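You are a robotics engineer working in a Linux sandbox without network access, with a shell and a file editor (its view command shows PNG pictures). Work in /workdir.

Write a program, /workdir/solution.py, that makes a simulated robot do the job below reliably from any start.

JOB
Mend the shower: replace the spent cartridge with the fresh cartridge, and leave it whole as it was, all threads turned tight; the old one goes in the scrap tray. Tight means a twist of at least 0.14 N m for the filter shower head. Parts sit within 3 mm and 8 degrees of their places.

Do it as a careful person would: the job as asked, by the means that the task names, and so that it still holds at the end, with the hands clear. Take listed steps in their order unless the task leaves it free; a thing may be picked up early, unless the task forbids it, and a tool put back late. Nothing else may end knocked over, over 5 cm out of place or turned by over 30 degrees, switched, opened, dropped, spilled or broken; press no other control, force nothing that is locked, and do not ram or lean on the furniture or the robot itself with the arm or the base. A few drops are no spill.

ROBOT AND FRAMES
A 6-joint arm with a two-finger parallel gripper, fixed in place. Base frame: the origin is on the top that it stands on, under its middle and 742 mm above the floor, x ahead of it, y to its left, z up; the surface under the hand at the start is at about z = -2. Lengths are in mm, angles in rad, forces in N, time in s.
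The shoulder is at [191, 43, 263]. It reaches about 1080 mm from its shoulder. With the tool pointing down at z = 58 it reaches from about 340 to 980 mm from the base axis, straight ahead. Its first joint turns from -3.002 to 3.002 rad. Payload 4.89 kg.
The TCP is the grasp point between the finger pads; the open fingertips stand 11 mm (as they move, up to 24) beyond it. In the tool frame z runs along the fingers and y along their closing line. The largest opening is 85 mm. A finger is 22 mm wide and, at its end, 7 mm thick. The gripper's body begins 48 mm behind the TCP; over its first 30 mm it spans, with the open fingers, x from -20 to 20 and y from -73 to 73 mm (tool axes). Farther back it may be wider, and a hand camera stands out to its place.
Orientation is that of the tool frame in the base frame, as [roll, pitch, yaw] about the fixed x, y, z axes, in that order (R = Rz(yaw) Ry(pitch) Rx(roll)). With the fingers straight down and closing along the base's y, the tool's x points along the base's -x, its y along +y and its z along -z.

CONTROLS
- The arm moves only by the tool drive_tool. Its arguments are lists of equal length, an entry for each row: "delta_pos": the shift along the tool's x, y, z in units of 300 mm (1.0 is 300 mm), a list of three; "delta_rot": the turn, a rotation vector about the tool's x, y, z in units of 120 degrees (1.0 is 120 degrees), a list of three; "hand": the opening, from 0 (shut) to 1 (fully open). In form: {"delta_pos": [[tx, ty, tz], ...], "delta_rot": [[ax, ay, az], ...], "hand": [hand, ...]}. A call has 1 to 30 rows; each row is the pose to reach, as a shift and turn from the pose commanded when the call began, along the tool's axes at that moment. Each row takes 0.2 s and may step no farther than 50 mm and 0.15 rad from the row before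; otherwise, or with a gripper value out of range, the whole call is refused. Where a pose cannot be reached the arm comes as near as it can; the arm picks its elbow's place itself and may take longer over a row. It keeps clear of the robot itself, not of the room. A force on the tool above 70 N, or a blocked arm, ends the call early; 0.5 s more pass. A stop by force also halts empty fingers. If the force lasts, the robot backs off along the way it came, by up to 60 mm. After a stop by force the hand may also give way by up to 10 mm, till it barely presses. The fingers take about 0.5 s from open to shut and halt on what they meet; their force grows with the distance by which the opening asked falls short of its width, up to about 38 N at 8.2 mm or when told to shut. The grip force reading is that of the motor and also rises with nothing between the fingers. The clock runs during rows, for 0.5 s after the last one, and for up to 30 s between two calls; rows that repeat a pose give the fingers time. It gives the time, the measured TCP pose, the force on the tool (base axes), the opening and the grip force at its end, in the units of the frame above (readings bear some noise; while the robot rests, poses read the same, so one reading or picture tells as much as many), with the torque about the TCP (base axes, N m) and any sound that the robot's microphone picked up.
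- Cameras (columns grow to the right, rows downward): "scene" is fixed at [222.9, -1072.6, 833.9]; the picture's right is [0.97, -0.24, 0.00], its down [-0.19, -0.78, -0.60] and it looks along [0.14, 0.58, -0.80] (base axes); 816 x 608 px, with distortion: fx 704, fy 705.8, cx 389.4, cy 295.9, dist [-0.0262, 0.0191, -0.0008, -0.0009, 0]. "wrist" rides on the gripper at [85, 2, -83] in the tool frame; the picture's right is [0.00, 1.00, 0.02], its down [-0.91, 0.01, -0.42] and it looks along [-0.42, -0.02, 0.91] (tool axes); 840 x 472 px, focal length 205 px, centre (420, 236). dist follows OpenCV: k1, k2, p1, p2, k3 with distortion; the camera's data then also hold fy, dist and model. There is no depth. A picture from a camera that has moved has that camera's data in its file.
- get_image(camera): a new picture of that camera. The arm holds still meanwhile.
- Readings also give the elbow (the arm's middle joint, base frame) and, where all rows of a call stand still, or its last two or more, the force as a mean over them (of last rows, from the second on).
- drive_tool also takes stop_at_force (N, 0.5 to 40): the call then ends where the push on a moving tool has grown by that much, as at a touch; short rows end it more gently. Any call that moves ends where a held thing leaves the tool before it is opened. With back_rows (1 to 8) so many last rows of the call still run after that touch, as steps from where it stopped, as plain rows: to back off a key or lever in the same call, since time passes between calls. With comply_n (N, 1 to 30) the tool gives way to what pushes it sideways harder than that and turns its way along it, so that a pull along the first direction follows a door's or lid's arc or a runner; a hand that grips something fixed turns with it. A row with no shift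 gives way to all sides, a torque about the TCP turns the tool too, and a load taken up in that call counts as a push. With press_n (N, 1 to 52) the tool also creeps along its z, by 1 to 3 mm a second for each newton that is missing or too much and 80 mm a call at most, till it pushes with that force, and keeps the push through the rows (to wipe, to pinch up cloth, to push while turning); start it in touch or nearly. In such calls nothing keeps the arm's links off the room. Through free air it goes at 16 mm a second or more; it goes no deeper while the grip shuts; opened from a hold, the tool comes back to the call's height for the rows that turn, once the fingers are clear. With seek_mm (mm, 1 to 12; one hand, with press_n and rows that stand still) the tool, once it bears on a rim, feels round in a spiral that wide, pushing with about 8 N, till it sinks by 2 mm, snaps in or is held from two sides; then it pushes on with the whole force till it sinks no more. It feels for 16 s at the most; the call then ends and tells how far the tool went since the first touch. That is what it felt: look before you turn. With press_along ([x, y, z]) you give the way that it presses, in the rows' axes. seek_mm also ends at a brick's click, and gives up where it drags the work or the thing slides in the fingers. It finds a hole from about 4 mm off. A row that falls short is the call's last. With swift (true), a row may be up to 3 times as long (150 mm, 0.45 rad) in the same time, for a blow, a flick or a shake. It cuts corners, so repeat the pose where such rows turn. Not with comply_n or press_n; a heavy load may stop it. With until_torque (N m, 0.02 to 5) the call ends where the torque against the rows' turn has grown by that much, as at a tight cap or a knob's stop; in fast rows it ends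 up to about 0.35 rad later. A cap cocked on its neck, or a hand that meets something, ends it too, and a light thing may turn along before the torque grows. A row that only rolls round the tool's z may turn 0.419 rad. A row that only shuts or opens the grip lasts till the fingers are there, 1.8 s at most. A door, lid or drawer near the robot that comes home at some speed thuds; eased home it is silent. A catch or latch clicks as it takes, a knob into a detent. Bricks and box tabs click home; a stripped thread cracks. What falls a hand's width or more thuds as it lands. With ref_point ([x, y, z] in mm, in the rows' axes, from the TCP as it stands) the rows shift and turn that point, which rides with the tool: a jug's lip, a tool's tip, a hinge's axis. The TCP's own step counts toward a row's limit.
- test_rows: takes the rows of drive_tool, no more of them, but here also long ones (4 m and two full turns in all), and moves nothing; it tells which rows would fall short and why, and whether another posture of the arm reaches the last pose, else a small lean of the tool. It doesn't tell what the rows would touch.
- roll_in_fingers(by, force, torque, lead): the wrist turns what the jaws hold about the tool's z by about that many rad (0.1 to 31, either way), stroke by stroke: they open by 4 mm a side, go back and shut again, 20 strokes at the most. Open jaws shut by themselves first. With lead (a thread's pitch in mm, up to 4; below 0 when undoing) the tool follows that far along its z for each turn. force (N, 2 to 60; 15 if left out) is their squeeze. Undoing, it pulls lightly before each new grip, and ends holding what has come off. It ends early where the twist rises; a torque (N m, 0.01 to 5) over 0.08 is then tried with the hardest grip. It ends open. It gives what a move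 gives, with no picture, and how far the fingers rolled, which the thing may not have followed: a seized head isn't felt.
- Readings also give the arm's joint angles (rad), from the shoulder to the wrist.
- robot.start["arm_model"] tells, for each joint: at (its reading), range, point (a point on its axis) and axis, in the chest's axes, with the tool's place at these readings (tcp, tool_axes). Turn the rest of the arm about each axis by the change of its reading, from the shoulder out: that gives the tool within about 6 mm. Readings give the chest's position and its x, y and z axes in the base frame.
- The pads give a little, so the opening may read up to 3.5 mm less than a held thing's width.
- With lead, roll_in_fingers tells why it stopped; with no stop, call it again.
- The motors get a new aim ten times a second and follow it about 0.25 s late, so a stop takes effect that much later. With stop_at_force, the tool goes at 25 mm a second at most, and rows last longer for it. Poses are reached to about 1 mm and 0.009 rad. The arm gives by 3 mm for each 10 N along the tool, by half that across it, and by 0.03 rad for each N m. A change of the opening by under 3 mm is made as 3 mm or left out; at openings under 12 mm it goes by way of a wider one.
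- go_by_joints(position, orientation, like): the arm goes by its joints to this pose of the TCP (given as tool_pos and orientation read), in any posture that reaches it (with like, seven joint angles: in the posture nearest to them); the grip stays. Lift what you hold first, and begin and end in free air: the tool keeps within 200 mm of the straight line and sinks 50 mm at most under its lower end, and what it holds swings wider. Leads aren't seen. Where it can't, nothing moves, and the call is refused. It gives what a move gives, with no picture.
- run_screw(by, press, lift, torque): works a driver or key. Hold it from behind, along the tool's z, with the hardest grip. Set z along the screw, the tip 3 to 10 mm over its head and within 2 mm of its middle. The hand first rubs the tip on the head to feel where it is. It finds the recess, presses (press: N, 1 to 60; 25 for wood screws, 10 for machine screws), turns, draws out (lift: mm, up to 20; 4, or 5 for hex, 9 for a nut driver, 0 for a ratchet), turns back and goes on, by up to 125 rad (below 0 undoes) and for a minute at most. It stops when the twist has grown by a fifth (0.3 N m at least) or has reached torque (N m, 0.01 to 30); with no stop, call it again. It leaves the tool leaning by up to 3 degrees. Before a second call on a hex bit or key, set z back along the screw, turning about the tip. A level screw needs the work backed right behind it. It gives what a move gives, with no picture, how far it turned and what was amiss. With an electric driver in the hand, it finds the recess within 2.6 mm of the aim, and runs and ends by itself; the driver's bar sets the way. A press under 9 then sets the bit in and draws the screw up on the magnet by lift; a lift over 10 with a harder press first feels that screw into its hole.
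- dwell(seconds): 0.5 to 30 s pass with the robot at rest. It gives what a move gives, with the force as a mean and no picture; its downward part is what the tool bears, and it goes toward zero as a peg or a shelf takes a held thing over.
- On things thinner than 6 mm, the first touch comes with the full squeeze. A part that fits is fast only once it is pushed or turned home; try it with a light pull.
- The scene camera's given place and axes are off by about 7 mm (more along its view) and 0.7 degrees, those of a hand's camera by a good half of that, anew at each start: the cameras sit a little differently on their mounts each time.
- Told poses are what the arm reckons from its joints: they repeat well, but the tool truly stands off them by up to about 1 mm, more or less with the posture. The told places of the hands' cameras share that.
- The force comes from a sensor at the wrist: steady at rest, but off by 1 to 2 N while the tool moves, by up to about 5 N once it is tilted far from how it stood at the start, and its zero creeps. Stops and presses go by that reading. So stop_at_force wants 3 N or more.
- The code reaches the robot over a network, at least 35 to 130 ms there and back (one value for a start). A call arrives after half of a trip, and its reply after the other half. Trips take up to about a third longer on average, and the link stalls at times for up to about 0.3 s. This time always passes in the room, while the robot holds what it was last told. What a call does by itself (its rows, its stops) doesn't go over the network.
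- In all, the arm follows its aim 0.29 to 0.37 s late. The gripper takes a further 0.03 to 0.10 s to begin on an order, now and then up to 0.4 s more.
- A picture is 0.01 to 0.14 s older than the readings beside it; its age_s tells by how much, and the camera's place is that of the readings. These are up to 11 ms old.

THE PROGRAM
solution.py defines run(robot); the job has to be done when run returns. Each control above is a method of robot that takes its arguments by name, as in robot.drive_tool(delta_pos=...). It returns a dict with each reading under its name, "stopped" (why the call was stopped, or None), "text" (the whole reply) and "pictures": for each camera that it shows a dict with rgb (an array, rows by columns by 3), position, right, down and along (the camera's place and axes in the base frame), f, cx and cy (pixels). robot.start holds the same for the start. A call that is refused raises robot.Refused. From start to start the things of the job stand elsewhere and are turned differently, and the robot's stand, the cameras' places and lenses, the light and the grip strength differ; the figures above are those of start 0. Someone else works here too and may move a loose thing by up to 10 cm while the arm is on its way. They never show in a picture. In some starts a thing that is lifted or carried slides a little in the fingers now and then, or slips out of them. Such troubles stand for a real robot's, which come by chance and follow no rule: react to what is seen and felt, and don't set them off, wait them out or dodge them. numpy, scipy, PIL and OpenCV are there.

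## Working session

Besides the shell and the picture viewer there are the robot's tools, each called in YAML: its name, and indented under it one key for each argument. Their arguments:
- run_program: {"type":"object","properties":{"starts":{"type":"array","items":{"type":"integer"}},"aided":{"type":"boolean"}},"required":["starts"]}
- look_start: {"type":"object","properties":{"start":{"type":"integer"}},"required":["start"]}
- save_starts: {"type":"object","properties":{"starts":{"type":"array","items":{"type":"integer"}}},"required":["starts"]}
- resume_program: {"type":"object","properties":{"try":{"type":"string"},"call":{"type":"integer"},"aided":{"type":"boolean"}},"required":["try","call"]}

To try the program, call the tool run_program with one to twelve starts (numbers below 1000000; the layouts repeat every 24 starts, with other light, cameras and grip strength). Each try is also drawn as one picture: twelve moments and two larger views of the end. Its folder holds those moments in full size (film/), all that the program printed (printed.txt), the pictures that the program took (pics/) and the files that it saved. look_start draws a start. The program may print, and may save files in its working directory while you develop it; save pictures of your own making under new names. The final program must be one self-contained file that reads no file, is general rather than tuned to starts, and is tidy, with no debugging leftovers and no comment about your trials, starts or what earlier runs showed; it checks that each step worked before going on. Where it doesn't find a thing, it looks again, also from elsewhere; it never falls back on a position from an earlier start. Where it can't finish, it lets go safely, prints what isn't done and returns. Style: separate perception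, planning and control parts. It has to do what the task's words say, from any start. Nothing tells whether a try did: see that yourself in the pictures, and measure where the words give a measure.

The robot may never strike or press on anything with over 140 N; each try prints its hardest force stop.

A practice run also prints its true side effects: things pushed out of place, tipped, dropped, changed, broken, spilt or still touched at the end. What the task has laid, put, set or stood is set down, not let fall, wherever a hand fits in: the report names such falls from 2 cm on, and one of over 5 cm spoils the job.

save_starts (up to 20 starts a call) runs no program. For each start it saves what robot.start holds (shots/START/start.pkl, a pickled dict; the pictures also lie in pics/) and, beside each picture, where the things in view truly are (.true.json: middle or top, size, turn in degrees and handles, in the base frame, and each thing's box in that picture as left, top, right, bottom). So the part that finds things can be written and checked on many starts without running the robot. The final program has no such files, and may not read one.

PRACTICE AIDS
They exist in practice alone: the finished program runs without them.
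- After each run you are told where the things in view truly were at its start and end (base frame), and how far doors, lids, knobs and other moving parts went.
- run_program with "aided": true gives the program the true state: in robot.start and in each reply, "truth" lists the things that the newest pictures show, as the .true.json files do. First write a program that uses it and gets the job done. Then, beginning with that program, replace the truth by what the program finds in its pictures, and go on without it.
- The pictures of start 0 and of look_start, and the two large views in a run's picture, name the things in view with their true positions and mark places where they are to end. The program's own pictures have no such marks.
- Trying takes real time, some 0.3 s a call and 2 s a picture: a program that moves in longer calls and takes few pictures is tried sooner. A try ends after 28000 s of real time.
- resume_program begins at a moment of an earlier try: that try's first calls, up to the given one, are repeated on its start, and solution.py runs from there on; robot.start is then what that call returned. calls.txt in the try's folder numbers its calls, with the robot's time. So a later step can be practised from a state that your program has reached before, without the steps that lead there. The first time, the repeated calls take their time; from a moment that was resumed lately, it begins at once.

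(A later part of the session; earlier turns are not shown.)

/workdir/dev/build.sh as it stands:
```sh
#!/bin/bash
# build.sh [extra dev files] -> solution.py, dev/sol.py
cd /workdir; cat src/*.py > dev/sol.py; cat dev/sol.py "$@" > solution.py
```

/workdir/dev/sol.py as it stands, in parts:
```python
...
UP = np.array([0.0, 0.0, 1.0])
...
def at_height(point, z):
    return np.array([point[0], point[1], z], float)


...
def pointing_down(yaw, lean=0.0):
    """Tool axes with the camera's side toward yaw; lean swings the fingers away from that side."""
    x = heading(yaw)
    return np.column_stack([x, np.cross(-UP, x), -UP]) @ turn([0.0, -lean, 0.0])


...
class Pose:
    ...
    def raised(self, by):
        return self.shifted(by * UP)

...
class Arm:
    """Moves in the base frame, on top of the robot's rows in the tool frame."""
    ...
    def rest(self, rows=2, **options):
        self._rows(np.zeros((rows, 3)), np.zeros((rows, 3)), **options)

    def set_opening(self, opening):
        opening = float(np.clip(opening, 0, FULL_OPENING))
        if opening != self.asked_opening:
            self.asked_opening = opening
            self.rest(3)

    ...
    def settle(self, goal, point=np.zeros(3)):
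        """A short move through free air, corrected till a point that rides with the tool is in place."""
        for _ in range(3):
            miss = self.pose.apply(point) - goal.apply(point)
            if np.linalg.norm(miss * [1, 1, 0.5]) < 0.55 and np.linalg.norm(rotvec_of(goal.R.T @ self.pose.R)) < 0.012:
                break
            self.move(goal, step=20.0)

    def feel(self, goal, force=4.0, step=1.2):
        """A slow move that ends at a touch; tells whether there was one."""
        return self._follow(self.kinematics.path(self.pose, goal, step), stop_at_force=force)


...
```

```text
[156 329s]   tray True [ 405.9 -705.1   31.3] [393.0, -696.0, 15.0]
[158 334s]   tray True [ 396.2 -696.6   31.3] [393.0, -696.0, 15.0]
Trying again: the scrap tray is not seen clearly.
[162 342s]   tray True [ 406.9 -705.8   31.3] [393.0, -696.0, 15.0]
[164 347s]   tray True [ 397.  -697.4   31.3] [393.0, -696.0, 15.0]
[166 352s]   tray True [ 407.  -705.7   31.3] [393.0, -696.0, 15.0]
[168 357s]   tray True [ 396.8 -697.2   31.3] [393.0, -696.0, 15.0]
Trying again: the scrap tray is not seen clearly.
[171 363s]   tray True [ 407.5 -705.6   31.3] [393.0, -696.0, 15.0]
[173 368s]   tray True [ 397.  -697.4   31.3] [393.0, -696.0, 15.0]
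[175 373s]   tray True [ 407.4 -705.9   31.3] [393.0, -696.0, 15.0]
[177 378s]   tray True [ 397.  -697.2   31.3] [393.0, -696.0, 15.0]
Stopped because the scrap tray is not seen clearly. Not done: scrap spent cartridge, insert fresh cartridge, refit cap, screw head on.
[180 383s]   SLID spent cartridge [-0.8  0.2 -0.3] err [-0.6 -0.4  0.2] tilt 2/1 before err [-1.8 -0.5 -0.5] tilt 0/1
[182 388s]   lower spent cartridge -0.8 [ 0.3 -0.8 -0.8] [-0.5, -1.3, 0.7] err [-0.2 -0.9  0. ] tilt 0/3
[185 394s] real 513 cpu 37

start 8: the program ran to its end; ended at 443 s after 233 calls; force stops 0; side effects: none; picture: runs/015_start8/film.png
truly, at the start (base frame, mm): clamped shower handle middle [326.0, -525.0, 58.0], turned -74.0 degrees; fresh cartridge middle [356.0, -287.0, 47.0], turned -158.0 degrees; filter shower head middle [326.0, -525.0, 163.0], turned 141.0 degrees; scrap tray top [342.0, -769.0, 7.0], turned 59.0 degrees; shower kit board middle [348.0, -538.0, 14.0], turned -87.0 degrees
truly, at the end (base frame, mm): clamped shower handle middle [326.0, -525.0, 58.0], turned -75.0 degrees; filter shower head middle [326.0, -525.0, 161.0], turned -148.0 degrees; spent cartridge middle [329.0, -757.0, 51.0], turned -75.0 degrees; scrap tray top [342.0, -769.0, 7.0], turned 59.0 degrees; shower kit board middle [348.0, -538.0, 14.0], turned -87.0 degrees; shower filter leaflet middle [632.0, -503.0, 128.0], turned -85.0 degrees; scrap tray middle [342.0, -769.0, 19.0], turned 59.0 degrees
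 [48.   0.  80.1] err [-0.5 -0.3 -0.5] tilt 0/0
[100 204s]   SLID spent cartridge [-1.9  0.3  2.7] err [ 1.3 -0.7 -1.6] tilt 1/0 before err [-1.  -0.3 -0.5] tilt 0/0
[100 204s]   tray True [ 331.5 -756.9   32.8] [342.0, -769.0, 19.0]
[102 207s]   tray True [ 336.8 -760.8   32.8] [342.0, -769.0, 19.0]
[104 209s]   tray True [ 328.1 -763.3   32.8] [342.0, -769.0, 19.0]
[106 212s]   tray True [ 331.7 -758.    32.8] [342.0, -769.0, 19.0]
Trying again: the scrap tray is not seen clearly.
[109 216s]   tray True [ 331.2 -757.8   32.8] [342.0, -769.0, 19.0]
[111 221s]   lower spent cartridge -1.5 [-0.4 -0.2 -1.5] [0.6, 1.3, -0.5] err [ 1.3  0.1 -2. ] tilt 0/1
[118 233s]   find spent cartridge 2 [ 328.6 -757.3    6.1] moved [-3.1  0.6 -0.7] tilt 0 sup 1.37 err [-0.4 -0.3 -1.2] tilt 0/0
[118 233s] DONE scrap_spent_cartridge
[122 243s]   find fresh cartridge 2 [ 355.6 -287.     2. ] moved [ 0.5  0.2 -0.8] tilt 0 sup 1.28 err [-0.4  0.  -1.3] tilt 0/0
[128 252s]  picked fresh cartridge op 22.3/22.5 37.1 lean -0 [ 0.2  0.  90.5] err [-0.4 -0.  -1.3] tilt 0/0
[133 263s]   lower fresh cartridge None [ -0.1   0.2 -10.6] [0.0, 0.5, -0.7] err [-0.7 -0.  -0.6] tilt 0/0
[142 280s]   find fresh cartridge 2 [ 325.8 -524.4   49.7] moved [0.3 0.9 0.2] tilt 0 sup 1.29 err [-0.2  0.6 -0.6] tilt 0/0
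[142 280s] DONE insert_fresh_cartridge
[146 288s]   find sieve cap 2 [ 267.  -650.     2.1] moved [ 0.2 -0.  -0.2] tilt 0 sup 1.41 err [ 0.   0.  -0.5] tilt 0/0
[153 301s]  picked sieve cap op 23.6/23.6 17.8 lean -0 [-0.3  0.  26.4] err [-0.1 -0.3 -0.5] tilt 0/0
[158 311s]   lower sieve cap -1.2 [-0.1 -0.2 -1.2] [-0.1, 0.6, 0.4] err [-0.4  0.4 -1.8] tilt 0/0
[165 323s]   find sieve cap 2 [ 325.5 -524.3  130.4] moved [-0.3  0.1 -0.6] tilt 0 sup 1.42 err [-0.5 -0.3 -0.2] tilt 0/0
[165 323s] DONE refit_cap
[169 330s]   find shower head 2 [ 251.  -409.6    2.2] moved [0.2 0.1 0.2] tilt 0 sup 1.26 err [-0.   0.4 -1.3] tilt 0/0 dyaw 0.3
[174 339s]  picked shower head op 67.6/67.8 37.3 lean -0 [-0.3 -0.  88. ] err [ 0.1  0.4 -1.3] tilt 0/0 dyaw 0.3
[181 354s]   lower shower head 0.3 [ 0.4 -0.8  0.3] [-0.4, -0.1, 0.1] err [-0.  -0.  -0.9] tilt 0/1 dyaw 0.7
[232 440s]   find shower head 2 [ 325.8 -524.6  101.9] moved [ 0.5 -0.8 -0.3] tilt 0 sup 1.29 err [-0.4  0.3 -0.7] tilt 0/0 dyaw -0.1
[232 440s] DONE screw_head_on 4.6:0.05 3.1:0.04 3.1:0.04 3.2:0.04 3.2:-0.15! 0.18 0.19 0.19 0.19 0.21 0.22 0.23 0.23 0.26 0.26 0.27 0.27 0.26 0.26 0.26 0.26 0.55
The shower is mended.
[234 443s] real 503 cpu 32

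start 9: the program ran to its end; ended at 511 s after 261 calls; force stops 0; side effects: none; picture: runs/015_start9/film.png
truly, at the start (base frame, mm): clamped shower handle middle [391.0, -453.0, 57.0], turned -61.0 degrees; fresh cartridge middle [352.0, -235.0, 46.0], turned 168.0 degrees; filter shower head middle [391.0, -453.0, 164.0], turned -61.0 degrees; scrap tray top [404.0, -713.0, 4.0], turned -172.0 degrees
truly, at the end (base frame, mm): clamped shower handle middle [391.0, -453.0, 57.0], turned -61.0 degrees; filter shower head middle [391.0, -453.0, 164.0], turned -109.0 degrees; spent cartridge middle [404.0, -713.0, 49.0], turned -61.0 degrees; scrap tray top [404.0, -713.0, 4.0], turned -172.0 degrees; shower kit board middle [381.0, -476.0, 11.0], turned -80.0 degrees; shower filter leaflet middle [663.0, -447.0, 125.0], turned -79.0 degrees; scrap tray middle [404.0, -713.0, 15.0], turned -172.0 degrees
oved [-0.  -0.9 -1.9] tilt 0 sup 1.21 err [ 0.8 -0.7  0.3] tilt 0/0
[109 221s] DONE put_cap_aside
[113 228s]   find spent cartridge 2 [ 391.6 -453.6   49.2] moved [ 0.  -0.3 -1.6] tilt 0 sup 1.30 err [ 0.6 -0.6 -0.7] tilt 0/0
[119 239s]  picked spent cartridge op 23.2/23.2 26.9 lean 37 [49.7 -0.  82.8] err [ 0.7 -0.9 -0.7] tilt 0/1
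[122 247s]   tray True [ 401.1 -715.    32.5] [404.0, -713.0, 15.0]
[126 255s]   lower spent cartridge -2.7 [ 0.8 -1.3 -2.7] [1.0, 0.0, 1.4] err [ 1.5 -1.  -1.1] tilt 0/0
[133 267s]   find spent cartridge 2 [ 405.4 -713.6    4.2] moved [ 0.5 -0.8 -2.4] tilt 0 sup 1.01 err [ 1.4 -0.6  0.3] tilt 0/0
[133 267s] DONE scrap_spent_cartridge
[137 276s]   find fresh cartridge 2 [ 352.8 -235.9   -0. ] moved [-0.6  1.1 -2. ] tilt 0 sup 1.23 err [ 0.8 -0.9 -0.9] tilt 0/0
[145 288s]  picked fresh cartridge op 23.2/23.2 27.4 lean 0 [-0.1 -0.  93. ] err [ 0.9 -1.  -0.9] tilt 0/1
[153 303s]   lower fresh cartridge None [  0.1   0.1 -10.3] [0.2, -0.6, -0.5] err [ 0.5 -0.6  2.4] tilt 0/0
[162 320s]   find fresh cartridge 2 [ 392.1 -453.6   49.3] moved [ 0.5 -0.1 -1.5] tilt 0 sup 1.20 err [ 1.1 -0.6 -0.6] tilt 0/0
[162 320s] DONE insert_fresh_cartridge
[166 329s]   find sieve cap 2 [ 270.4 -368.2    0.6] moved [-0.4  0.5 -0. ] tilt 0 sup 1.39 err [ 0.4 -0.2  0.3] tilt 0/0
[172 339s]  picked sieve cap op 24.4/24.4 18.2 lean -0 [-0.3  0.  25.6] err [ 0.3 -0.2  0.3] tilt 0/0
[175 344s]   SLID sieve cap [-1.5  0.1  1.5] err [ 1.1 -1.6 -1.5] tilt 0/0 before err [ 0.5 -0.4 -0. ] tilt 0/0
[177 349s]   lower sieve cap -3.4 [ 0.3 -0.3 -3.4] [0.4, -0.2, 0.4] err [ 1.4 -1.9 -0.8] tilt 0/0
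[184 361s]   find sieve cap 2 [ 391.7 -452.9  133. ] moved [-0.4  0.8 -1.9] tilt 0 sup 1.35 err [ 0.7 -0.9  0.6] tilt 0/0
[184 361s] DONE refit_cap
[188 368s]   find shower head 2 [ 318.1 -575.5    0.5] moved [-0.2  0.2  0. ] tilt 0 sup 1.19 err [ 1.1 -0.5 -0.2] tilt 0/0 dyaw 0.3
[193 377s]  picked shower head op 70.0/70.0 26.8 lean -0 [ 0.1  0.  90.8] err [ 0.6 -0.3 -0.2] tilt 0/0 dyaw 0.3
[199 390s]   lower shower head 0.2 [-0.9 -0.7  0.2] [-0.1, -1.0, 0.1] err [ 0.  -0.6  0.1] tilt 0/0 dyaw 0.7
[260 508s]   find shower head 2 [ 392.4 -453.8  103.9] moved [ 0.3 -0.3  0.7] tilt 0 sup 1.29 err [ 1.3 -0.6  0.2] tilt 0/0 dyaw 0.3
[260 508s] DONE screw_head_on 4.7:0.03 3.1:0.03 3.1:0.01 3.1:0.03 3.2:0.02 0.9:0.04 1.7:0.03 0.6:0.01 1.7:0.03 1.5:-0.18! 0.14 0.16 0.18 0.2 0.21 0.23 0.21 0.22 0.23 0.25 0.25 0.24 0.24 0.24 0.23 0.4
The shower is mended.
[262 511s] real 588 cpu 29

start 10: the program ran to its end; ended at 354 s after 170 calls; force stops 0; side effects: sh spent is still touched; picture: runs/015_start10/film.png
truly, at the start (base frame, mm): clamped shower handle middle [373.0, -446.0, 57.0], turned -76.0 degrees; fresh cartridge middle [361.0, -134.0, 46.0], turned -44.0 degrees; filter shower head middle [373.0, -446.0, 166.0], turned -76.0 degrees; scrap tray top [393.0, -644.0, 4.0], turned -145.0 degrees; shower kit board middle [361.0, -388.0, 11.0], turned -79.0 degrees
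truly, at the end (base frame, mm): clamped shower handle middle [373.0, -446.0, 57.0], turned -76.0 degrees; fresh cartridge middle [361.0, -134.0, 46.0], turned -44.0 degrees; sieve cap middle [282.0, -550.0, 7.0], turned -106.0 degrees; filter shower head middle [378.0, -293.0, 61.0], turned 165.0 degrees; spent cartridge middle [261.0, -398.0, 178.0], turned -164.0 degrees; scrap tray top [393.0, -644.0, 4.0], turned -145.0 degrees; shower kit board middle [361.0, -388.0, 11.0], turned -79.0 degrees; scrap tray middle [393.0, -644.0, 14.0], turned -145.0 degrees; shower filter leaflet middle [652.0, -337.0, 125.0], turned -79.0 degrees
lean 37 [50.3 -0.  81.8] err [ 0.2 -0.9 -0.7] tilt 0/0
[122 245s]   SLID spent cartridge [-2.  -0.4  2.8] err [-1.2 -1.2 -2.8] tilt 81/82 before err [-0.7 -0.6 -0.2] tilt 82/82
[122 245s]   tray True [ 379.9 -653.9   30.9] [393.0, -644.0, 14.0]
[124 250s]   tray True [ 387.8 -645.8   30.9] [393.0, -644.0, 14.0]
[126 255s]   tray True [ 376.3 -655.4   30.9] [393.0, -644.0, 14.0]
[128 260s]   tray True [ 387.6 -646.1   30.9] [393.0, -644.0, 14.0]
Trying again: the scrap tray is not seen clearly.
[131 265s]   tray True [ 377.3 -655.4   30.9] [393.0, -644.0, 14.0]
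[133 270s]   tray True [ 387.5 -646.1   30.9] [393.0, -644.0, 14.0]
[135 275s]   tray True [ 377.2 -655.7   30.9] [393.0, -644.0, 14.0]
[137 280s]   tray True [ 387.9 -646.    30.9] [393.0, -644.0, 14.0]
Trying again: the scrap tray is not seen clearly.
[140 286s]   tray False [ 387.9 -646.    30.9] [393.0, -644.0, 14.0]
[144 295s]   lower spent cartridge None [ 0.  -0.5 -8.1] [-0.7, 1.0, 3.4] err [-0.6 -1.2 -3.6] tilt 83/87
Trying again: the spent cartridge found nothing to stand on.
[148 301s]   SLID spent cartridge [ 2.7 -0.2 -2.8] err [-0.1 -0.9 -1.8] tilt 85/86 before err [-0.5 -0.9 -3.8] tilt 82/86
[148 301s]   tray False [ 387.9 -646.    30.9] [393.0, -644.0, 14.0]
[150 308s]   lower spent cartridge None [ 0.8  0.1 -8.7] [-0.7, 1.9, 4.1] err [-0.  -1.4 -4. ] tilt 82/87
Trying again: the spent cartridge found nothing to stand on.
[154 314s]   SLID spent cartridge [ 3.6 -0.  -3. ] err [-0.5 -1.1 -1.3] tilt 85/87 before err [-0.3 -0.9 -3.7] tilt 82/87
[154 314s]   tray True [ 378.3 -654.7   30.9] [393.0, -644.0, 14.0]
[156 319s]   tray True [ 387.4 -646.4   30.9] [393.0, -644.0, 14.0]
[158 324s]   tray True [ 380.2 -653.3   30.9] [393.0, -644.0, 14.0]
[160 329s]   tray True [ 387.6 -645.8   30.9] [393.0, -644.0, 14.0]
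Trying again: the scrap tray is not seen clearly.
[163 335s]   tray True [ 380.3 -653.2   30.9] [393.0, -644.0, 14.0]
[165 340s]   tray True [ 387.9 -646.5   30.9] [393.0, -644.0, 14.0]
[167 344s]   tray True [ 380.7 -653.4   30.9] [393.0, -644.0, 14.0]
[169 349s]   tray True [ 387.8 -646.3   30.9] [393.0, -644.0, 14.0]
Stopped because the scrap tray is not seen clearly. Not done: scrap spent cartridge, insert fresh cartridge, refit cap, screw head on.
[171 354s]    extra {'out of reach, approached as far as the arm can': "row 10 (row 10: the arm would meet the robot's body; short by 28.0 mm and 0.017 rad)"}
The hand could not withdraw: a move fell short.
[171 354s] real 456 cpu 33

start 11: the program ran to its end; ended at 777 s after 398 calls; force stops 0; side effects: none; picture: runs/015_start11/film.png
truly, at the start (base frame, mm): clamped shower handle middle [891.0, -186.0, -51.0], turned 104.0 degrees; fresh cartridge middle [912.0, -406.0, -61.0], turned -157.0 degrees; filter shower head middle [891.0, -186.0, 53.0], turned 98.0 degrees; scrap tray top [971.0, 72.0, -100.0], turned 159.0 degrees; brown hand towel middle [327.0, -72.0, 1.0], its own corners [[472.0, 174.0, 2.0], [155.0, 151.0, 2.0], [186.0, -309.0, 2.0], [503.0, -287.0, 2.0]], 100% lying open; shower filter leaflet middle [674.0, -110.0, 21.0], turned 94.0 degrees
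truly, at the end (base frame, mm): clamped shower handle middle [891.0, -186.0, -51.0], turned 104.0 degrees; fresh cartridge middle [1018.0, -113.0, -61.0], turned 101.0 degrees; sieve cap middle [857.0, 175.0, -98.0], turned 134.0 degrees; filter shower head middle [890.0, -50.0, -47.0], turned 30.0 degrees; spent cartridge middle [954.0, 77.0, -58.0], turned -63.0 degrees; scrap tray top [971.0, 72.0, -100.0], turned 159.0 degrees; shower kit board middle [955.0, -145.0, -94.0], turned 93.0 degrees; scrap tray middle [971.0, 72.0, -90.0], turned 159.0 degrees; shower filter leaflet middle [674.0, -110.0, 21.0], turned 94.0 degrees
idge 2 [1017.1 -114.4 -103.8] moved [-0.9 -0.5 -0.7] tilt 0 sup 1.31 err [ 0.1 -0.4 -0.3] tilt 0/0
[271 540s]  picked fresh cartridge op 22.0/21.9 27.0 lean -25 [-30.1   0.   81.1] err [-0.1 -0.8 -0.3] tilt 0/1
[276 550s]   lower fresh cartridge -0.6 [ 0.6  0.  -0.6] [-0.1, 0.2, 1.0] err [ 0.6 -0.9 -0.2] tilt 0/1
[283 562s]   find fresh cartridge 2 [1018.8 -114.6 -104.2] moved [ 0.8 -0.8 -1.1] tilt 0 sup 1.33 err [ 0.8 -0.6 -0.7] tilt 0/0
[291 576s]  picked fresh cartridge op 22.0/21.9 26.4 lean -25 [-29.7   0.   81.5] err [ 0.8 -0.7 -0.7] tilt 0/0
[297 588s]   lower fresh cartridge -1.3 [ 0.2 -0.1 -1.3] [0.4, 0.2, 1.1] err [ 0.3 -0.9 -0.9] tilt 0/0
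[304 600s]   find fresh cartridge 2 [1017.7 -113.8 -103.5] moved [-0.2  0.1 -0.5] tilt 0 sup 1.33 err [-0.3 -0.8 -0.1] tilt 0/0
[310 612s]  picked fresh cartridge op 21.6/21.9 26.4 lean -25 [-29.8   0.   81.5] err [ 0.8 -0.9 -0.1] tilt 0/0
[316 623s]   lower fresh cartridge -0.2 [ 0.1  0.1 -0.2] [0.5, 0.3, 1.2] err [-0.1 -0.9  0.1] tilt 0/0
[323 636s]   find fresh cartridge 2 [1017.8 -113.4 -103.8] moved [-0.1  0.5 -0.7] tilt 0 sup 1.30 err [-0.2 -0.4 -0.4] tilt 0/0
[329 647s]  picked fresh cartridge op 22.0/21.9 26.9 lean -25 [-30.4  -0.   81.8] err [-0.1 -0.8 -0.3] tilt 0/0
[334 657s]   lower fresh cartridge -0.8 [-0.2 -0.4 -0.8] [0.2, 0.1, 1.2] err [-0.3 -1.3 -0.4] tilt 0/0
[341 670s]   find fresh cartridge 2 [1017.5 -113.8 -103.5] moved [-0.5  0.1 -0.5] tilt 0 sup 1.32 err [ 0.5 -0.8 -0.1] tilt 0/0
[347 682s]  picked fresh cartridge op 22.0/21.9 26.9 lean -25 [-30.7   0.   81.1] err [ 0.5 -0.8 -0.1] tilt 0/0
[353 692s]   lower fresh cartridge -0.5 [-0.2 -0.2 -0.5] [-0.1, 0.3, 0.9] err [-0.2 -1.2 -0.1] tilt 0/0
[360 705s]   find fresh cartridge 2 [1017.8 -114.6 -104.5] moved [-0.2 -0.7 -1.5] tilt 0 sup 1.36 err [-0.2 -0.6 -1.1] tilt 0/0
[366 717s]  picked fresh cartridge op 22.0/21.9 27.3 lean -25 [-30.5   0.   81.7] err [ 0.7 -0.5 -1.1] tilt 0/0
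[371 727s]   lower fresh cartridge -1.5 [ 0.1  0.2 -1.5] [-0.1, 0.3, 1.4] err [ 1.  -0.7 -1.1] tilt 0/0
[378 739s]   find fresh cartridge 2 [1017.5 -113.4 -103.9] moved [-0.5  0.5 -0.8] tilt 0 sup 1.35 err [ 0.5 -0.4 -0.4] tilt 0/0
[386 754s]  picked fresh cartridge op 21.6/21.9 26.9 lean -25 [-30.3   0.   81.6] err [ 0.4 -1.3 -0.4] tilt 0/0
[393 766s]   lower fresh cartridge -0.6 [ 0.6  0.3 -0.6] [-0.5, 0.5, 1.3] err [ 0.5 -0.7 -0.2] tilt 0/0
Stopped because it did not work out. Not done: insert fresh cartridge, refit cap, screw head on.
[399 776s] real 770 cpu 57

start 13: the program ran to its end; ended at 474 s after 240 calls; force stops 0; side effects: none; picture: runs/015_start13/film.png
truly, at the start (base frame, mm): clamped shower handle middle [876.0, 1.0, -50.0], turned 120.0 degrees; fresh cartridge middle [934.0, -138.0, -61.0], turned -175.0 degrees; filter shower head middle [876.0, 1.0, 61.0], turned 128.0 degrees; scrap tray top [956.0, 210.0, -102.0], turned -122.0 degrees
truly, at the end (base frame, mm): clamped shower handle middle [876.0, 1.0, -50.0], turned 120.0 degrees; filter shower head middle [876.0, 1.0, 58.0], turned 11.0 degrees; spent cartridge middle [928.0, 192.0, -57.0], turned 120.0 degrees; scrap tray top [956.0, 210.0, -102.0], turned -122.0 degrees; shower filter leaflet middle [644.0, -39.0, 19.0], turned 93.0 degrees; shower kit board middle [926.0, -26.0, -95.0], turned 93.0 degrees; scrap tray middle [956.0, 210.0, -91.0], turned -122.0 degrees
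11.6  117.4 -105. ] moved [-0.7 -0.3 -0.3] tilt 0 sup 1.12 err [-0.4 -0.6  1.7] tilt 0/0
[86 182s] DONE put_cap_aside
[90 190s]   find spent cartridge 2 [875.8   0.9 -57.3] moved [ 0.  -0.2 -1. ] tilt 0 sup 1.31 err [-0.2 -0.1 -0. ] tilt 0/0
[97 202s]  picked spent cartridge op 23.0/23.3 31.8 lean 37 [50.2  0.  82.1] err [-0.4 -0.2 -0. ] tilt 0/0
[100 209s]   SLID spent cartridge [-2.5  0.   0.6] err [-0.3 -0.5  1. ] tilt 3/0 before err [-0.4 -0.1  0.1] tilt 0/0
[100 209s]   tray True [955.4 205.4 -74.7] [956.0, 210.0, -91.0]
[102 215s]   lower spent cartridge 0.0 [-0.1 -0.3  0. ] [-1.6, -0.3, 0.4] err [-0.2 -0.7  0.6] tilt 0/4
[109 227s]   find spent cartridge 2 [ 927.2  192.4 -101.1] moved [ 0.2 -2.3 -0.4] tilt 0 sup 1.03 err [-0.8  0.4  1.2] tilt 0/0
[109 227s] DONE scrap_spent_cartridge
[113 236s]   find fresh cartridge 2 [ 934.3 -138.4 -106.2] moved [ 0.8 -0.7 -1.9] tilt 0 sup 1.25 err [ 0.3 -0.4  0. ] tilt 0/0
[120 247s]  picked fresh cartridge op 23.0/23.3 32.1 lean 0 [ 0.4  0.  92.8] err [ 0.1 -0.3  0. ] tilt 0/0
[126 259s]   lower fresh cartridge None [-0.3  0.1 -9.9] [-0.7, 0.1, 0.4] err [-0.3  0.8  0.1] tilt 0/0
[135 276s]   find fresh cartridge 2 [875.6   0.7 -57. ] moved [-0.2 -0.1 -0.7] tilt 0 sup 1.22 err [-0.4 -0.3  0.3] tilt 0/0
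[135 276s] DONE insert_fresh_cartridge
[139 284s]   find sieve cap 2 [ 811.5  117.5 -105.9] moved [-0.1  0.1 -1. ] tilt 0 sup 1.09 err [-0.5 -0.5  0.8] tilt 0/0
[145 294s]  picked sieve cap op 24.2/24.4 17.8 lean 0 [ 0.1  0.  26.2] err [-0.5 -0.2  0.8] tilt 0/0
[152 310s]   lower sieve cap -1.3 [ 0.6  0.4 -1.3] [-0.6, 0.0, 1.6] err [0.2 0.1 0.5] tilt 0/0
[159 322s]   find sieve cap 2 [875.6   0.9  26.8] moved [-0.   0.2 -1.3] tilt 0 sup 1.28 err [-0.4 -0.1  0.4] tilt 0/0
[159 322s] DONE refit_cap
[163 330s]   find shower head 2 [ 842.6  278.3 -105.9] moved [-0.1 -0.2  0. ] tilt 0 sup 1.24 err [-0.4 -0.7  0.7] tilt 0/0 dyaw 0.3
[169 340s]  picked shower head op 69.8/70.2 31.8 lean -0 [-0.5 -0.  91.1] err [-0.6 -0.1  0.7] tilt 0/0 dyaw 0.3
[177 358s]   lower shower head -0.1 [-0.1 -0.3 -0.1] [2.5, 2.1, -1.8] err [-0.3  0.   0.2] tilt 0/0 dyaw 0.4
[239 470s]   find shower head 2 [875.4   0.7  -1.8] moved [-0.8  2.7  1.5] tilt 0 sup 1.21 err [-0.6  0.2  0.7] tilt 0/0 dyaw -0.2
[239 470s] DONE screw_head_on 3.7:0.04 3.2:0.03 3.1:0.02 3.1:0.02 3.1:0.02 1.9:0.02 1.3:0.03 1.7:-0.13! 0.13 0.14 0.15 0.15 0.16 0.17 0.18 0.2 0.19 0.21 0.22 0.22 0.24 0.24 0.24 0.25 0.24 0.24 0.4
The shower is mended.
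[241 474s] real 548 cpu 26
```

```bash
cd /workdir && grep -h "DONE unscrew\|survey scale" runs/015_start{1,2,3,4,5,6,7,8,9,10,11,13}/printed.txt | sed 's/handle \[[^]]*\]//; s/corr \[[^]]*\]//' | cut -c1-170; grep -h "STOP\|no longer\|NOT BARE\|None err" runs/015_*/printed.txt | cut -c1-200; grep -c SLID runs/015_*/printed.txt | tr '\n' ' '; sed -n 177,183p runs/015_start8/calls.txt
cat > dev/e_thread.py <<'E'


def run(robot):
    np.set_printoptions(precision=1, suppress=True)
    T={}
    n0=Arm._note
    def note(s,r): n0(s,r); s.reply=r; T.update({t['name']:t for t in r.get('truth') or []})
    Arm._note=note
    a=Arm(robot); a.asked_opening=0; a.rest(); H=a.pose.p.copy(); tot=[0.0]
    def hd(tag): h=T['filter shower head']; print(tag,'yaw',h['yaw'],'tilt',h['tilt'],'tot %.0f'%np.degrees(tot[0]),a.pose.p-H,a.reply['wrist_force'],a.twist)
    def roll(ang,*x,**k):
        w=a.wrist; a.roll(ang,*x,**k); tot[0]+=a.wrist-w
    def regrip(way):
        z=a.pose.p[2]; y=a.pose.yaw+np.pi; a.set_opening(85); a.roll(-way*np.pi); a.settle(Pose(at_height(H,z),pointing_down(y))); a.set_opening(0)
    def tighten():
        for k in range(30):
            if a.wrist>2.7: regrip(1)
            roll(min(2.9-a.wrist,3.2),step=0.15,press_n=5,until_torque=0.12)
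            if a.stopped: break
        for k in range(30):
            if a.wrist>2.85: regrip(1)
            roll(0.03)
            if a.twist>0.33: break
        hd('tight')
    def undo(ang):
        while ang>0.01:
            if a.wrist<-2.7: regrip(-1)
            d=min(ang,2.9+a.wrist); roll(-d,-d*3/2/np.pi,step=0.25); ang-=d
    for mode in ('slow','fast','pressfirst'):
        tot[0]=0; hd('set '+mode)
        if mode!='fast': a.rest(4,press_n=5); hd('pressed')
        if mode=='slow': roll(0.6,step=0.03,press_n=5); hd('0.6')
        tighten(); tot[0]=0
        undo(6*np.pi-0.3)
        for k in range(30):
            z=a.pose
            if not a.feel(a.pose.raised(7),force=6): break
            undo(0.12)
        hd('off')
        if a.wrist>1.5: undo(1.5)
        a.settle(Pose(H+8*UP,pointing_down(a.pose.yaw))); a.feel(a.pose.raised(-20),step=1.6)
E
dev/build.sh dev/e_thread.py
```

```text
[30 58s] survey scale 1.039   err [0.1 0.5 1.5] [147.0, 108.0, 113.0] plate yaw -72.0 -0.0 head err [ 0.1  0.5 -0.5] tilt 0/0 dyaw -0.0
[66 144s] DONE unscrew_head -4.1:-0.04 -3.1:-0.05 -3.1:-0.04 -3.1:-0.04 -3.1:-0.04 -3.1:0.0 home yaw 108
[31 58s] survey scale 1.032   err [-0.2  0.4 -0.3] [146.0, 107.0, 112.0] plate yaw 75.0 0.3 head err [-0.2  0.4 -0.8] tilt 0/0 dyaw 0.1
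[55 121s] DONE unscrew_head -5.0:-0.03 -3.1:-0.03 -3.1:0.0 -3.1:0.01 home yaw -105
[30 58s] survey scale 1.016   err [ 0.8 -0.2  1.4] [144.0, 106.0, 111.0] plate yaw -92.0 0.7 head err [ 0.8 -0.2 -0.8] tilt 0/0 dyaw 0.5
[54 121s] DONE unscrew_head -3.0:-0.05 -3.1:-0.04 -3.1:-0.02 -3.1:-0.01 home yaw 89
[30 56s] survey scale 1.000   err [0.2 0.3 0.1] [142.0, 104.0, 109.0] plate yaw -79.0 -0.4 head err [ 0.2  0.3 -0.3] tilt 0/0 dyaw -0.3
[58 128s] DONE unscrew_head -5.6:-0.03 -3.1:-0.04 -3.1:-0.03 -3.2:-0.04 -3.1:0.01 home yaw -79
[30 58s] survey scale 1.013   err [ 0.1 -0.1  2.1] [144.0, 105.0, 110.0] plate yaw -85.0 -0.2 head err [ 0.1 -0.1  0.2] tilt 0/0 dyaw -0.2
[56 129s] DONE unscrew_head -5.4:-0.04 -3.1:-0.05 -3.1:-0.03 -3.1:-0.03 -3.1:0.01 home yaw -85
[30 57s] survey scale 1.036   err [-0.7 -1.   1.6] [147.0, 108.0, 113.0] plate yaw -44.0 -0.1 head err [-0.7 -1.  -1. ] tilt 0/0 dyaw 4.1
[52 123s] DONE unscrew_head -5.2:-0.04 -3.1:-0.04 -3.1:-0.05 -3.1:-0.02 home yaw 136
[30 58s] survey scale 1.045   err [-0.4 -0.6  1.3] [148.0, 109.0, 114.0] plate yaw -37.0 -0.3 head err [-0.4 -0.6 -1.1] tilt 0/0 dyaw -0.7
[69 151s] DONE unscrew_head -4.0:-0.03 -3.1:-0.05 -3.1:-0.04 -3.1:-0.05 -3.1:-0.01 -3.1:-0.04 -3.1:-0.03 home yaw 143
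[30 57s] survey scale 1.004   err [-0.2 -0.  -0.2] [142.0, 104.0, 109.0] plate yaw -74.0 -0.2 head err [-0.2 -0.  -0.8] tilt 0/0 dyaw -0.5
[53 117s] DONE unscrew_head -3.8:-0.02 -3.1:-0.03 -3.1:-0.04 -3.1:-0.02 home yaw 106
[30 57s] survey scale 1.037   err [ 0.6 -0.3  1.5] [147.0, 108.0, 113.0] plate yaw -61.0 0.1 head err [ 0.6 -0.3 -0.5] tilt 0/0 dyaw 0.1
[72 154s] DONE unscrew_head -4.4:-0.03 -3.1:-0.05 -3.1:-0.03 -3.1:-0.05 -3.1:-0.04 -3.1:-0.04 -3.2:-0.01 home yaw 119
[30 56s] survey scale 1.049   err [ 0.5 -0.8  0.9] [149.0, 109.0, 114.0] plate yaw -76.0 0.3 head err [ 0.5 -0.8 -0.3] tilt 0/0 dyaw 0.2
[74 157s] DONE unscrew_head -4.6:-0.03 -3.2:-0.03 -3.1:-0.04 -3.1:-0.03 -3.1:-0.02 -3.1:-0.03 -3.1:-0.01 home yaw 104
[30 57s] survey scale 0.976   err [ 0.6 -0.8  1. ] [139.0, 102.0, 106.0] plate yaw 104.0 -0.2 head err [ 0.6 -0.8 -0.1] tilt 0/0 dyaw -0.4
[63 140s] DONE unscrew_head -5.5:-0.03 -3.1:-0.04 -3.2:-0.02 -3.1:-0.03 -3.1:0.0 home yaw -76
[31 58s] survey scale 1.040   err [-0.2  0.1  1.3] [147.0, 108.0, 113.0] plate yaw 120.0 -0.5 head err [-0.2  0.1 -0.4] tilt 0/0 dyaw -0.5
[51 116s] DONE unscrew_head -5.2:-0.04 -3.1:-0.04 -3.1:-0.04 -3.1:-0.01 home yaw 120
[134 280s] STOP stopped in row 6: the held thing left the tool; the commanded pose is now the measured one [927.1, -368.3, 109.0] [-0.7, -0.7, 0.0] 0.0
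runs/015_start1/printed.txt:5 runs/015_start10/printed.txt:3 runs/015_start11/printed.txt:2 runs/015_start13/printed.txt:1 runs/015_start2/printed.txt:1 runs/015_start3/printed.txt:6 runs/015_start4/printed.txt:0 runs/015_start5/printed.txt:4 runs/015_start6/printed.txt:1 runs/015_start7/printed.txt:2 runs/015_start8/printed.txt:1 runs/015_start9/printed.txt:2 177 345.8 s drive_tool
178 347.1 s drive_tool
179 352.1 s drive_tool
180 353.9 s drive_tool
181 359.5 s drive_tool
182 361.4 s drive_tool
183 363.8 s drive_tool
```

resume_program:
  try: "015_start8"
  call: 180
  aided: true

```text
start 8: the program ran to its end; ended at 733 s after 187 calls; force stops 0; side effects: sh head is still touched; picture: runs/016_start8/film.png
truly, at the start (base frame, mm): clamped shower handle middle [326.0, -525.0, 58.0], turned -74.0 degrees; fresh cartridge middle [356.0, -287.0, 47.0], turned -158.0 degrees; filter shower head middle [326.0, -525.0, 163.0], turned 141.0 degrees; scrap tray top [342.0, -769.0, 7.0], turned 59.0 degrees; shower kit board middle [348.0, -538.0, 14.0], turned -87.0 degrees
truly, at the end (base frame, mm): clamped shower handle middle [326.0, -525.0, 58.0], turned -74.0 degrees; filter shower head middle [326.0, -525.0, 169.0], turned 86.0 degrees; spent cartridge middle [329.0, -758.0, 51.0], turned -75.0 degrees; scrap tray top [342.0, -769.0, 7.0], turned 59.0 degrees; shower kit board middle [348.0, -538.0, 14.0], turned -87.0 degrees; scrap tray middle [342.0, -769.0, 19.0], turned 59.0 degrees; shower filter leaflet middle [632.0, -503.0, 128.0], turned -85.0 degrees
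set slow yaw 113.0 tilt 1 tot 0 [0. 0. 0.] [-0.3, 0.1, -0.3] 0.02
pressed yaw 113.0 tilt 1 tot 0 [-0.1 -0.2  0. ] [-0.7, 0.9, 4.4] 0.03
0.6 yaw 79.0 tilt 0 tot 34 [ 0.2 -0.2 -2. ] [-1.8, -1.7, 4.3] 0.04
tight yaw -125.0 tilt 0 tot 958 [ 0.   0.  -6.5] [-0.8, -0.1, -0.6] 0.66
off yaw -142.0 tilt 0 tot -1062 [ 0.  -0.4  9.3] [-0.2, 0.4, -1.3] 0.0
set fast yaw -142.0 tilt 0 tot 0 [-0.1 -0.1  2.7] [-1.1, -0.1, -0.6] 0.03
tight yaw -3.0 tilt 0 tot 940 [-0.2  0.2 -1.5] [-0.4, -0.1, -0.4] 0.65
off yaw -20.0 tilt 0 tot -1062 [-0.4 -0.2 14.4] [-0.3, 0.0, -1.8] 0.0
set pressfirst yaw -20.0 tilt 0 tot 0 [-0.3 -0.5  6.8] [-0.1, 0.2, -0.3] 0.02
pressed yaw -20.0 tilt 0 tot 0 [-0.2 -0.6  6.8] [0.1, 1.3, 4.0] 0.02
tight yaw 104.0 tilt 0 tot 954 [-0.3 -0.1  0.9] [-1.3, -0.1, -0.6] 0.84
off yaw 86.0 tilt 0 tot -1062 [-0.6  0.3 16.1] [-0.1, -0.2, -1.5] 0.01
```

```bash
cd /workdir
python - <<'E'
s=open('dev/e_thread.py').read()
s=s[:s.index("    for mode in")]+'''    def back(ang):
        while ang>0.01:
            if a.wrist<-2.7: regrip(-1)
            d=min(ang,2.9+a.wrist); w=a.wrist; roll(-d,step=0.2,press_n=4); ang-=w-a.wrist
    hd('set'); back(0.8); 
    for extra in (0.3,2.0,5.0,None):
        hd('reversal'); tot[0]=0
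        tighten()
        if extra: back(tot[0]+extra)
'''
open('dev/e_thread.py','w').write(s)
E
dev/build.sh dev/e_thread.py; sed -n 173,179p runs/015_start13/calls.txt
```

```text
173 349.5 s drive_tool
174 350.9 s drive_tool
175 355.9 s drive_tool
176 357.5 s drive_tool
177 362.1 s drive_tool
178 364.1 s drive_tool
179 366.4 s drive_tool
```

resume_program:
  try: "015_start8"
  call: 180
  aided: true

```text
start 8: the program ran to its end; ended at 833 s after 230 calls; force stops 0; side effects: sh head is still touched; picture: runs/017_start8/film.png
truly, at the start (base frame, mm): clamped shower handle middle [326.0, -525.0, 58.0], turned -74.0 degrees; fresh cartridge middle [356.0, -287.0, 47.0], turned -158.0 degrees; filter shower head middle [326.0, -525.0, 163.0], turned 141.0 degrees; scrap tray top [342.0, -769.0, 7.0], turned 59.0 degrees; shower kit board middle [348.0, -538.0, 14.0], turned -87.0 degrees
truly, at the end (base frame, mm): clamped shower handle middle [326.0, -525.0, 58.0], turned -65.0 degrees; filter shower head middle [326.0, -525.0, 161.0], turned -29.0 degrees; spent cartridge middle [329.0, -757.0, 51.0], turned -75.0 degrees; scrap tray top [342.0, -769.0, 7.0], turned 59.0 degrees; shower kit board middle [348.0, -538.0, 14.0], turned -87.0 degrees; scrap tray middle [342.0, -769.0, 19.0], turned 59.0 degrees; shower filter leaflet middle [632.0, -503.0, 128.0], turned -85.0 degrees
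set yaw 113.0 tilt 1 tot 0 [0. 0. 0.] [-0.5, 0.0, -0.3] 0.01
reversal yaw 144.0 tilt 0 tot -46 [ 0.3 -0.4 -2.5] [0.0, -0.1, 3.7] -1.13
tight yaw -76.0 tilt 0 tot 940 [-1.6  0.9 -7.4] [0.4, 2.7, 0.1] 0.92
reversal yaw 163.0 tilt 0 tot -17 [ 0.7 -0.1  3.5] [1.8, 1.0, 6.3] -0.04
tight yaw -72.0 tilt 0 tot 955 [-0.7  0.8 -1.9] [-0.7, -0.3, -0.6] 0.99
reversal yaw -80.0 tilt 1 tot -114 [ 0.5 -0.2  7.6] [-0.6, 2.2, 4.1] -0.03
tight yaw 45.0 tilt 0 tot 954 [-0.8 -1.7  1.7] [-0.8, 0.1, -0.7] 0.49
reversal yaw -154.0 tilt 0 tot -286 [ 0.2  0.  14.7] [0.3, 0.5, 2.8] -0.01
tight yaw -29.0 tilt 0 tot 954 [-1.  -0.2 10.5] [-0.5, -0.4, -0.2] 1.04
```

resume_program:
  try: "015_start13"
  call: 176
  aided: true

```text
start 13: the program crashed; ended at 371 s after 5 calls; force stops 0; side effects: the hand isn't clear of sh head; picture: runs/018_start13/film.png
truly, at the start (base frame, mm): clamped shower handle middle [876.0, 1.0, -50.0], turned 120.0 degrees; fresh cartridge middle [934.0, -138.0, -61.0], turned -175.0 degrees; filter shower head middle [876.0, 1.0, 61.0], turned 128.0 degrees; scrap tray top [956.0, 210.0, -102.0], turned -122.0 degrees
truly, at the end (base frame, mm): clamped shower handle middle [875.0, 0.0, -50.0], turned 119.0 degrees; filter shower head middle [875.0, 0.0, 65.0], turned -175.0 degrees; spent cartridge middle [928.0, 192.0, -57.0], turned 120.0 degrees; scrap tray top [956.0, 210.0, -102.0], turned -122.0 degrees; shower kit board middle [925.0, -26.0, -95.0], turned 93.0 degrees; shower filter leaflet middle [644.0, -39.0, 19.0], turned 93.0 degrees; scrap tray middle [956.0, 210.0, -91.0], turned -122.0 degrees
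set yaw 127.0 tilt 0 tot 0 [0. 0. 0.] [2.4, 2.1, -1.7] 0.01
reversal yaw 84.0 tilt 0 tot -46 [-0.5  0.1 -0.9] [-3.4, 2.8, 0.4] 0.03
Traceback (most recent call last):
  File "solution.py", line 1664, in run
    tighten()
    ~~~~~~~^^
  File "solution.py", line 1645, in tighten
    if a.wrist>2.7: regrip(1)
                    ~~~~~~^^^
  File "solution.py", line 1642, in regrip
    z=a.pose.p[2]; y=a.pose.yaw+np.pi; a.set_opening(85); a.roll(-way*np.pi); a.settle(Pose(at_height(H,z),pointing_down(y))); a.set_opening(0)
                                       ~~~~~~~~~~~~~^^^^
  File "solution.py", line 1173, in set_opening
    self.rest(3)
    ~~~~~~~~~^^^
  File "solution.py", line 1167, in rest
    self._rows(np.zeros((rows, 3)), np.zeros((rows, 3)), **options)
    ~~~~~~~~~~^^^^^^^^^^^^^^^^^^^^^^^^^^^^^^^^^^^^^^^^^^^^^^^^^^^^^
  File "solution.py", line 1164, in _rows
    raise Trouble("a move fell short")
<run_path>.Trouble: a move fell short
```

```bash
cd /workdir && grep -B4 -A14 "STOP" runs/015_start11/printed.txt | cut -c1-200
```

```text
[122 256s]   find spent cartridge 2 [ 954.1   76.  -101.3] moved [-1.3  4.1 -2.2] tilt 0 sup 1.36 err [ 0.1 -1.  -0.8] tilt 0/0
[122 256s] DONE scrap_spent_cartridge
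[126 266s]   find fresh cartridge 2 [ 911.5 -406.5 -104.3] moved [-0.  -0.6 -0.9] tilt 0 sup 1.31 err [-0.5 -0.5 -0.8] tilt 0/0
[132 276s]  picked fresh cartridge op 22.0/21.9 27.1 lean 12 [14.8 -0.  87.3] err [-0.5 -0.6 -0.8] tilt 0/0
[134 280s] STOP stopped in row 6: the held thing left the tool; the commanded pose is now the measured one [927.1, -368.3, 109.0] [-0.7, -0.7, 0.0] 0.0
[134 280s]    extra {'heard': 'thud'}
Trying again: a move was cut short (stopped in row 6: the held thing left the tool; the commanded pose is now the measured one).
[141 291s]   find fresh cartridge 2 [ 913.5 -406.6 -104.5] moved [-16.6 -39.4  -1.5] tilt 0 sup 1.28 err [ 0.5 -0.6 -1.1] tilt 0/0
[145 299s]   find fresh cartridge 2 [ 913.3 -406.8 -103.9] moved [-0.2 -0.2  0.6] tilt 0 sup 1.35 err [ 0.3 -0.8 -0.5] tilt 0/0
[151 312s]  picked fresh cartridge op 21.6/21.9 26.8 lean 12 [15.2  0.  87. ] err [ 0.2 -0.7 -0.5] tilt 0/0
[154 318s]   SLID fresh cartridge [-0.2  0.2  3. ] err [ 1.  -1.1 -0.6] tilt 1/0 before err [ 0.4 -1.3  2.2] tilt 0/0
[158 326s]   lower fresh cartridge -1.5 [ 0.4 -0.4 -1.5] [-0.1, -0.2, 1.2] err [ 1.2 -0.3 -1.1] tilt 0/0
[165 338s]   find fresh cartridge 2 [1001.1 -130.3 -104.3] moved [-0.9 -0.5 -1.2] tilt 0 sup 1.25 err [ 0.1 -0.3 -0.8] tilt 0/0
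[171 350s]  picked fresh cartridge op 22.0/21.9 27.2 lean -12 [-14.8  -0.   86.3] err [ 0.2 -0.2 -0.8] tilt 0/0
[176 360s]   lower fresh cartridge -0.1 [-0.3 -0.2 -0.1] [0.2, -0.5, 0.4] err [-0.3 -1.1  0.3] tilt 0/0
[183 372s]   find fresh cartridge 2 [1001.9 -129.8 -104.1] moved [-0.1  0.1 -1.1] tilt 0 sup 1.31 err [-0.1 -0.8 -0.7] tilt 0/0
[189 383s]  picked fresh cartridge op 22.0/21.9 26.2 lean -12 [-15.6   0.   86.8] err [-0.1 -0.8 -0.7] tilt 0/0
[196 403s]   lower fresh cartridge -1.3 [-0.  -0.  -1.3] [-0.2, 0.2, 1.2] err [-0.  -0.9 -0.9] tilt 0/0
[203 415s]   find fresh cartridge 2 [1017.7 -113.5 -103.9] moved [-0.3  0.4 -0.9] tilt 0 sup 1.32 err [ 0.7 -0.5 -0.5] tilt 0/0
```

```bash
cd /workdir && wc -l solution.py src/*.py && ls runs | tail -6 && tail -12 dev/e_thread.py; cat runs/018_start13/calls.txt | tail -8; cat runs/018_start13/printed.txt | head -5; cat runs/017_start8/printed.txt
```

```text
  1665 solution.py
    28 src/00_head.py
    36 src/05_const.py
    95 src/10_geom.py
   177 src/20_view.py
    64 src/25_calib.py
   125 src/30_shapes.py
    73 src/35_fit.py
   217 src/40_scene.py
   104 src/50_kin.py
   211 src/55_plan.py
    82 src/70_arm.py
   169 src/75_hands.py
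   247 src/90_job.py
  3293 total
015_start7
015_start8
015_start9
016_start8
017_start8
018_start13
        while ang>0.01:
            if a.wrist<-2.7: regrip(-1)
            d=min(ang,2.9+a.wrist); roll(-d,-d*3/2/np.pi,step=0.25); ang-=d
    def back(ang):
        while ang>0.01:
            if a.wrist<-2.7: regrip(-1)
            d=min(ang,2.9+a.wrist); w=a.wrist; roll(-d,step=0.2,press_n=4); ang-=w-a.wrist
    hd('set'); back(0.8); 
    for extra in (0.3,2.0,5.0,None):
        hd('reversal'); tot[0]=0
        tighten()
        if extra: back(tot[0]+extra)
174 350.9 s drive_tool
175 355.9 s drive_tool
176 357.5 s drive_tool
177 358.7 s drive_tool
178 360.9 s drive_tool
179 366.0 s drive_tool
180 368.6 s drive_tool
181 371.2 s drive_tool
set yaw 127.0 tilt 0 tot 0 [0. 0. 0.] [2.4, 2.1, -1.7] 0.01
reversal yaw 84.0 tilt 0 tot -46 [-0.5  0.1 -0.9] [-3.4, 2.8, 0.4] 0.03
Traceback (most recent call last):
set yaw 113.0 tilt 1 tot 0 [0. 0. 0.] [-0.5, 0.0, -0.3] 0.01
reversal yaw 144.0 tilt 0 tot -46 [ 0.3 -0.4 -2.5] [0.0, -0.1, 3.7] -1.13
tight yaw -76.0 tilt 0 tot 940 [-1.6  0.9 -7.4] [0.4, 2.7, 0.1] 0.92
reversal yaw 163.0 tilt 0 tot -17 [ 0.7 -0.1  3.5] [1.8, 1.0, 6.3] -0.04
tight yaw -72.0 tilt 0 tot 955 [-0.7  0.8 -1.9] [-0.7, -0.3, -0.6] 0.99
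reversal yaw -80.0 tilt 1 tot -114 [ 0.5 -0.2  7.6] [-0.6, 2.2, 4.1] -0.03
tight yaw 45.0 tilt 0 tot 954 [-0.8 -1.7  1.7] [-0.8, 0.1, -0.7] 0.49
reversal yaw -154.0 tilt 0 tot -286 [ 0.2  0.  14.7] [0.3, 0.5, 2.8] -0.01
tight yaw -29.0 tilt 0 tot 954 [-1.  -0.2 10.5] [-0.5, -0.4, -0.2] 1.04
```

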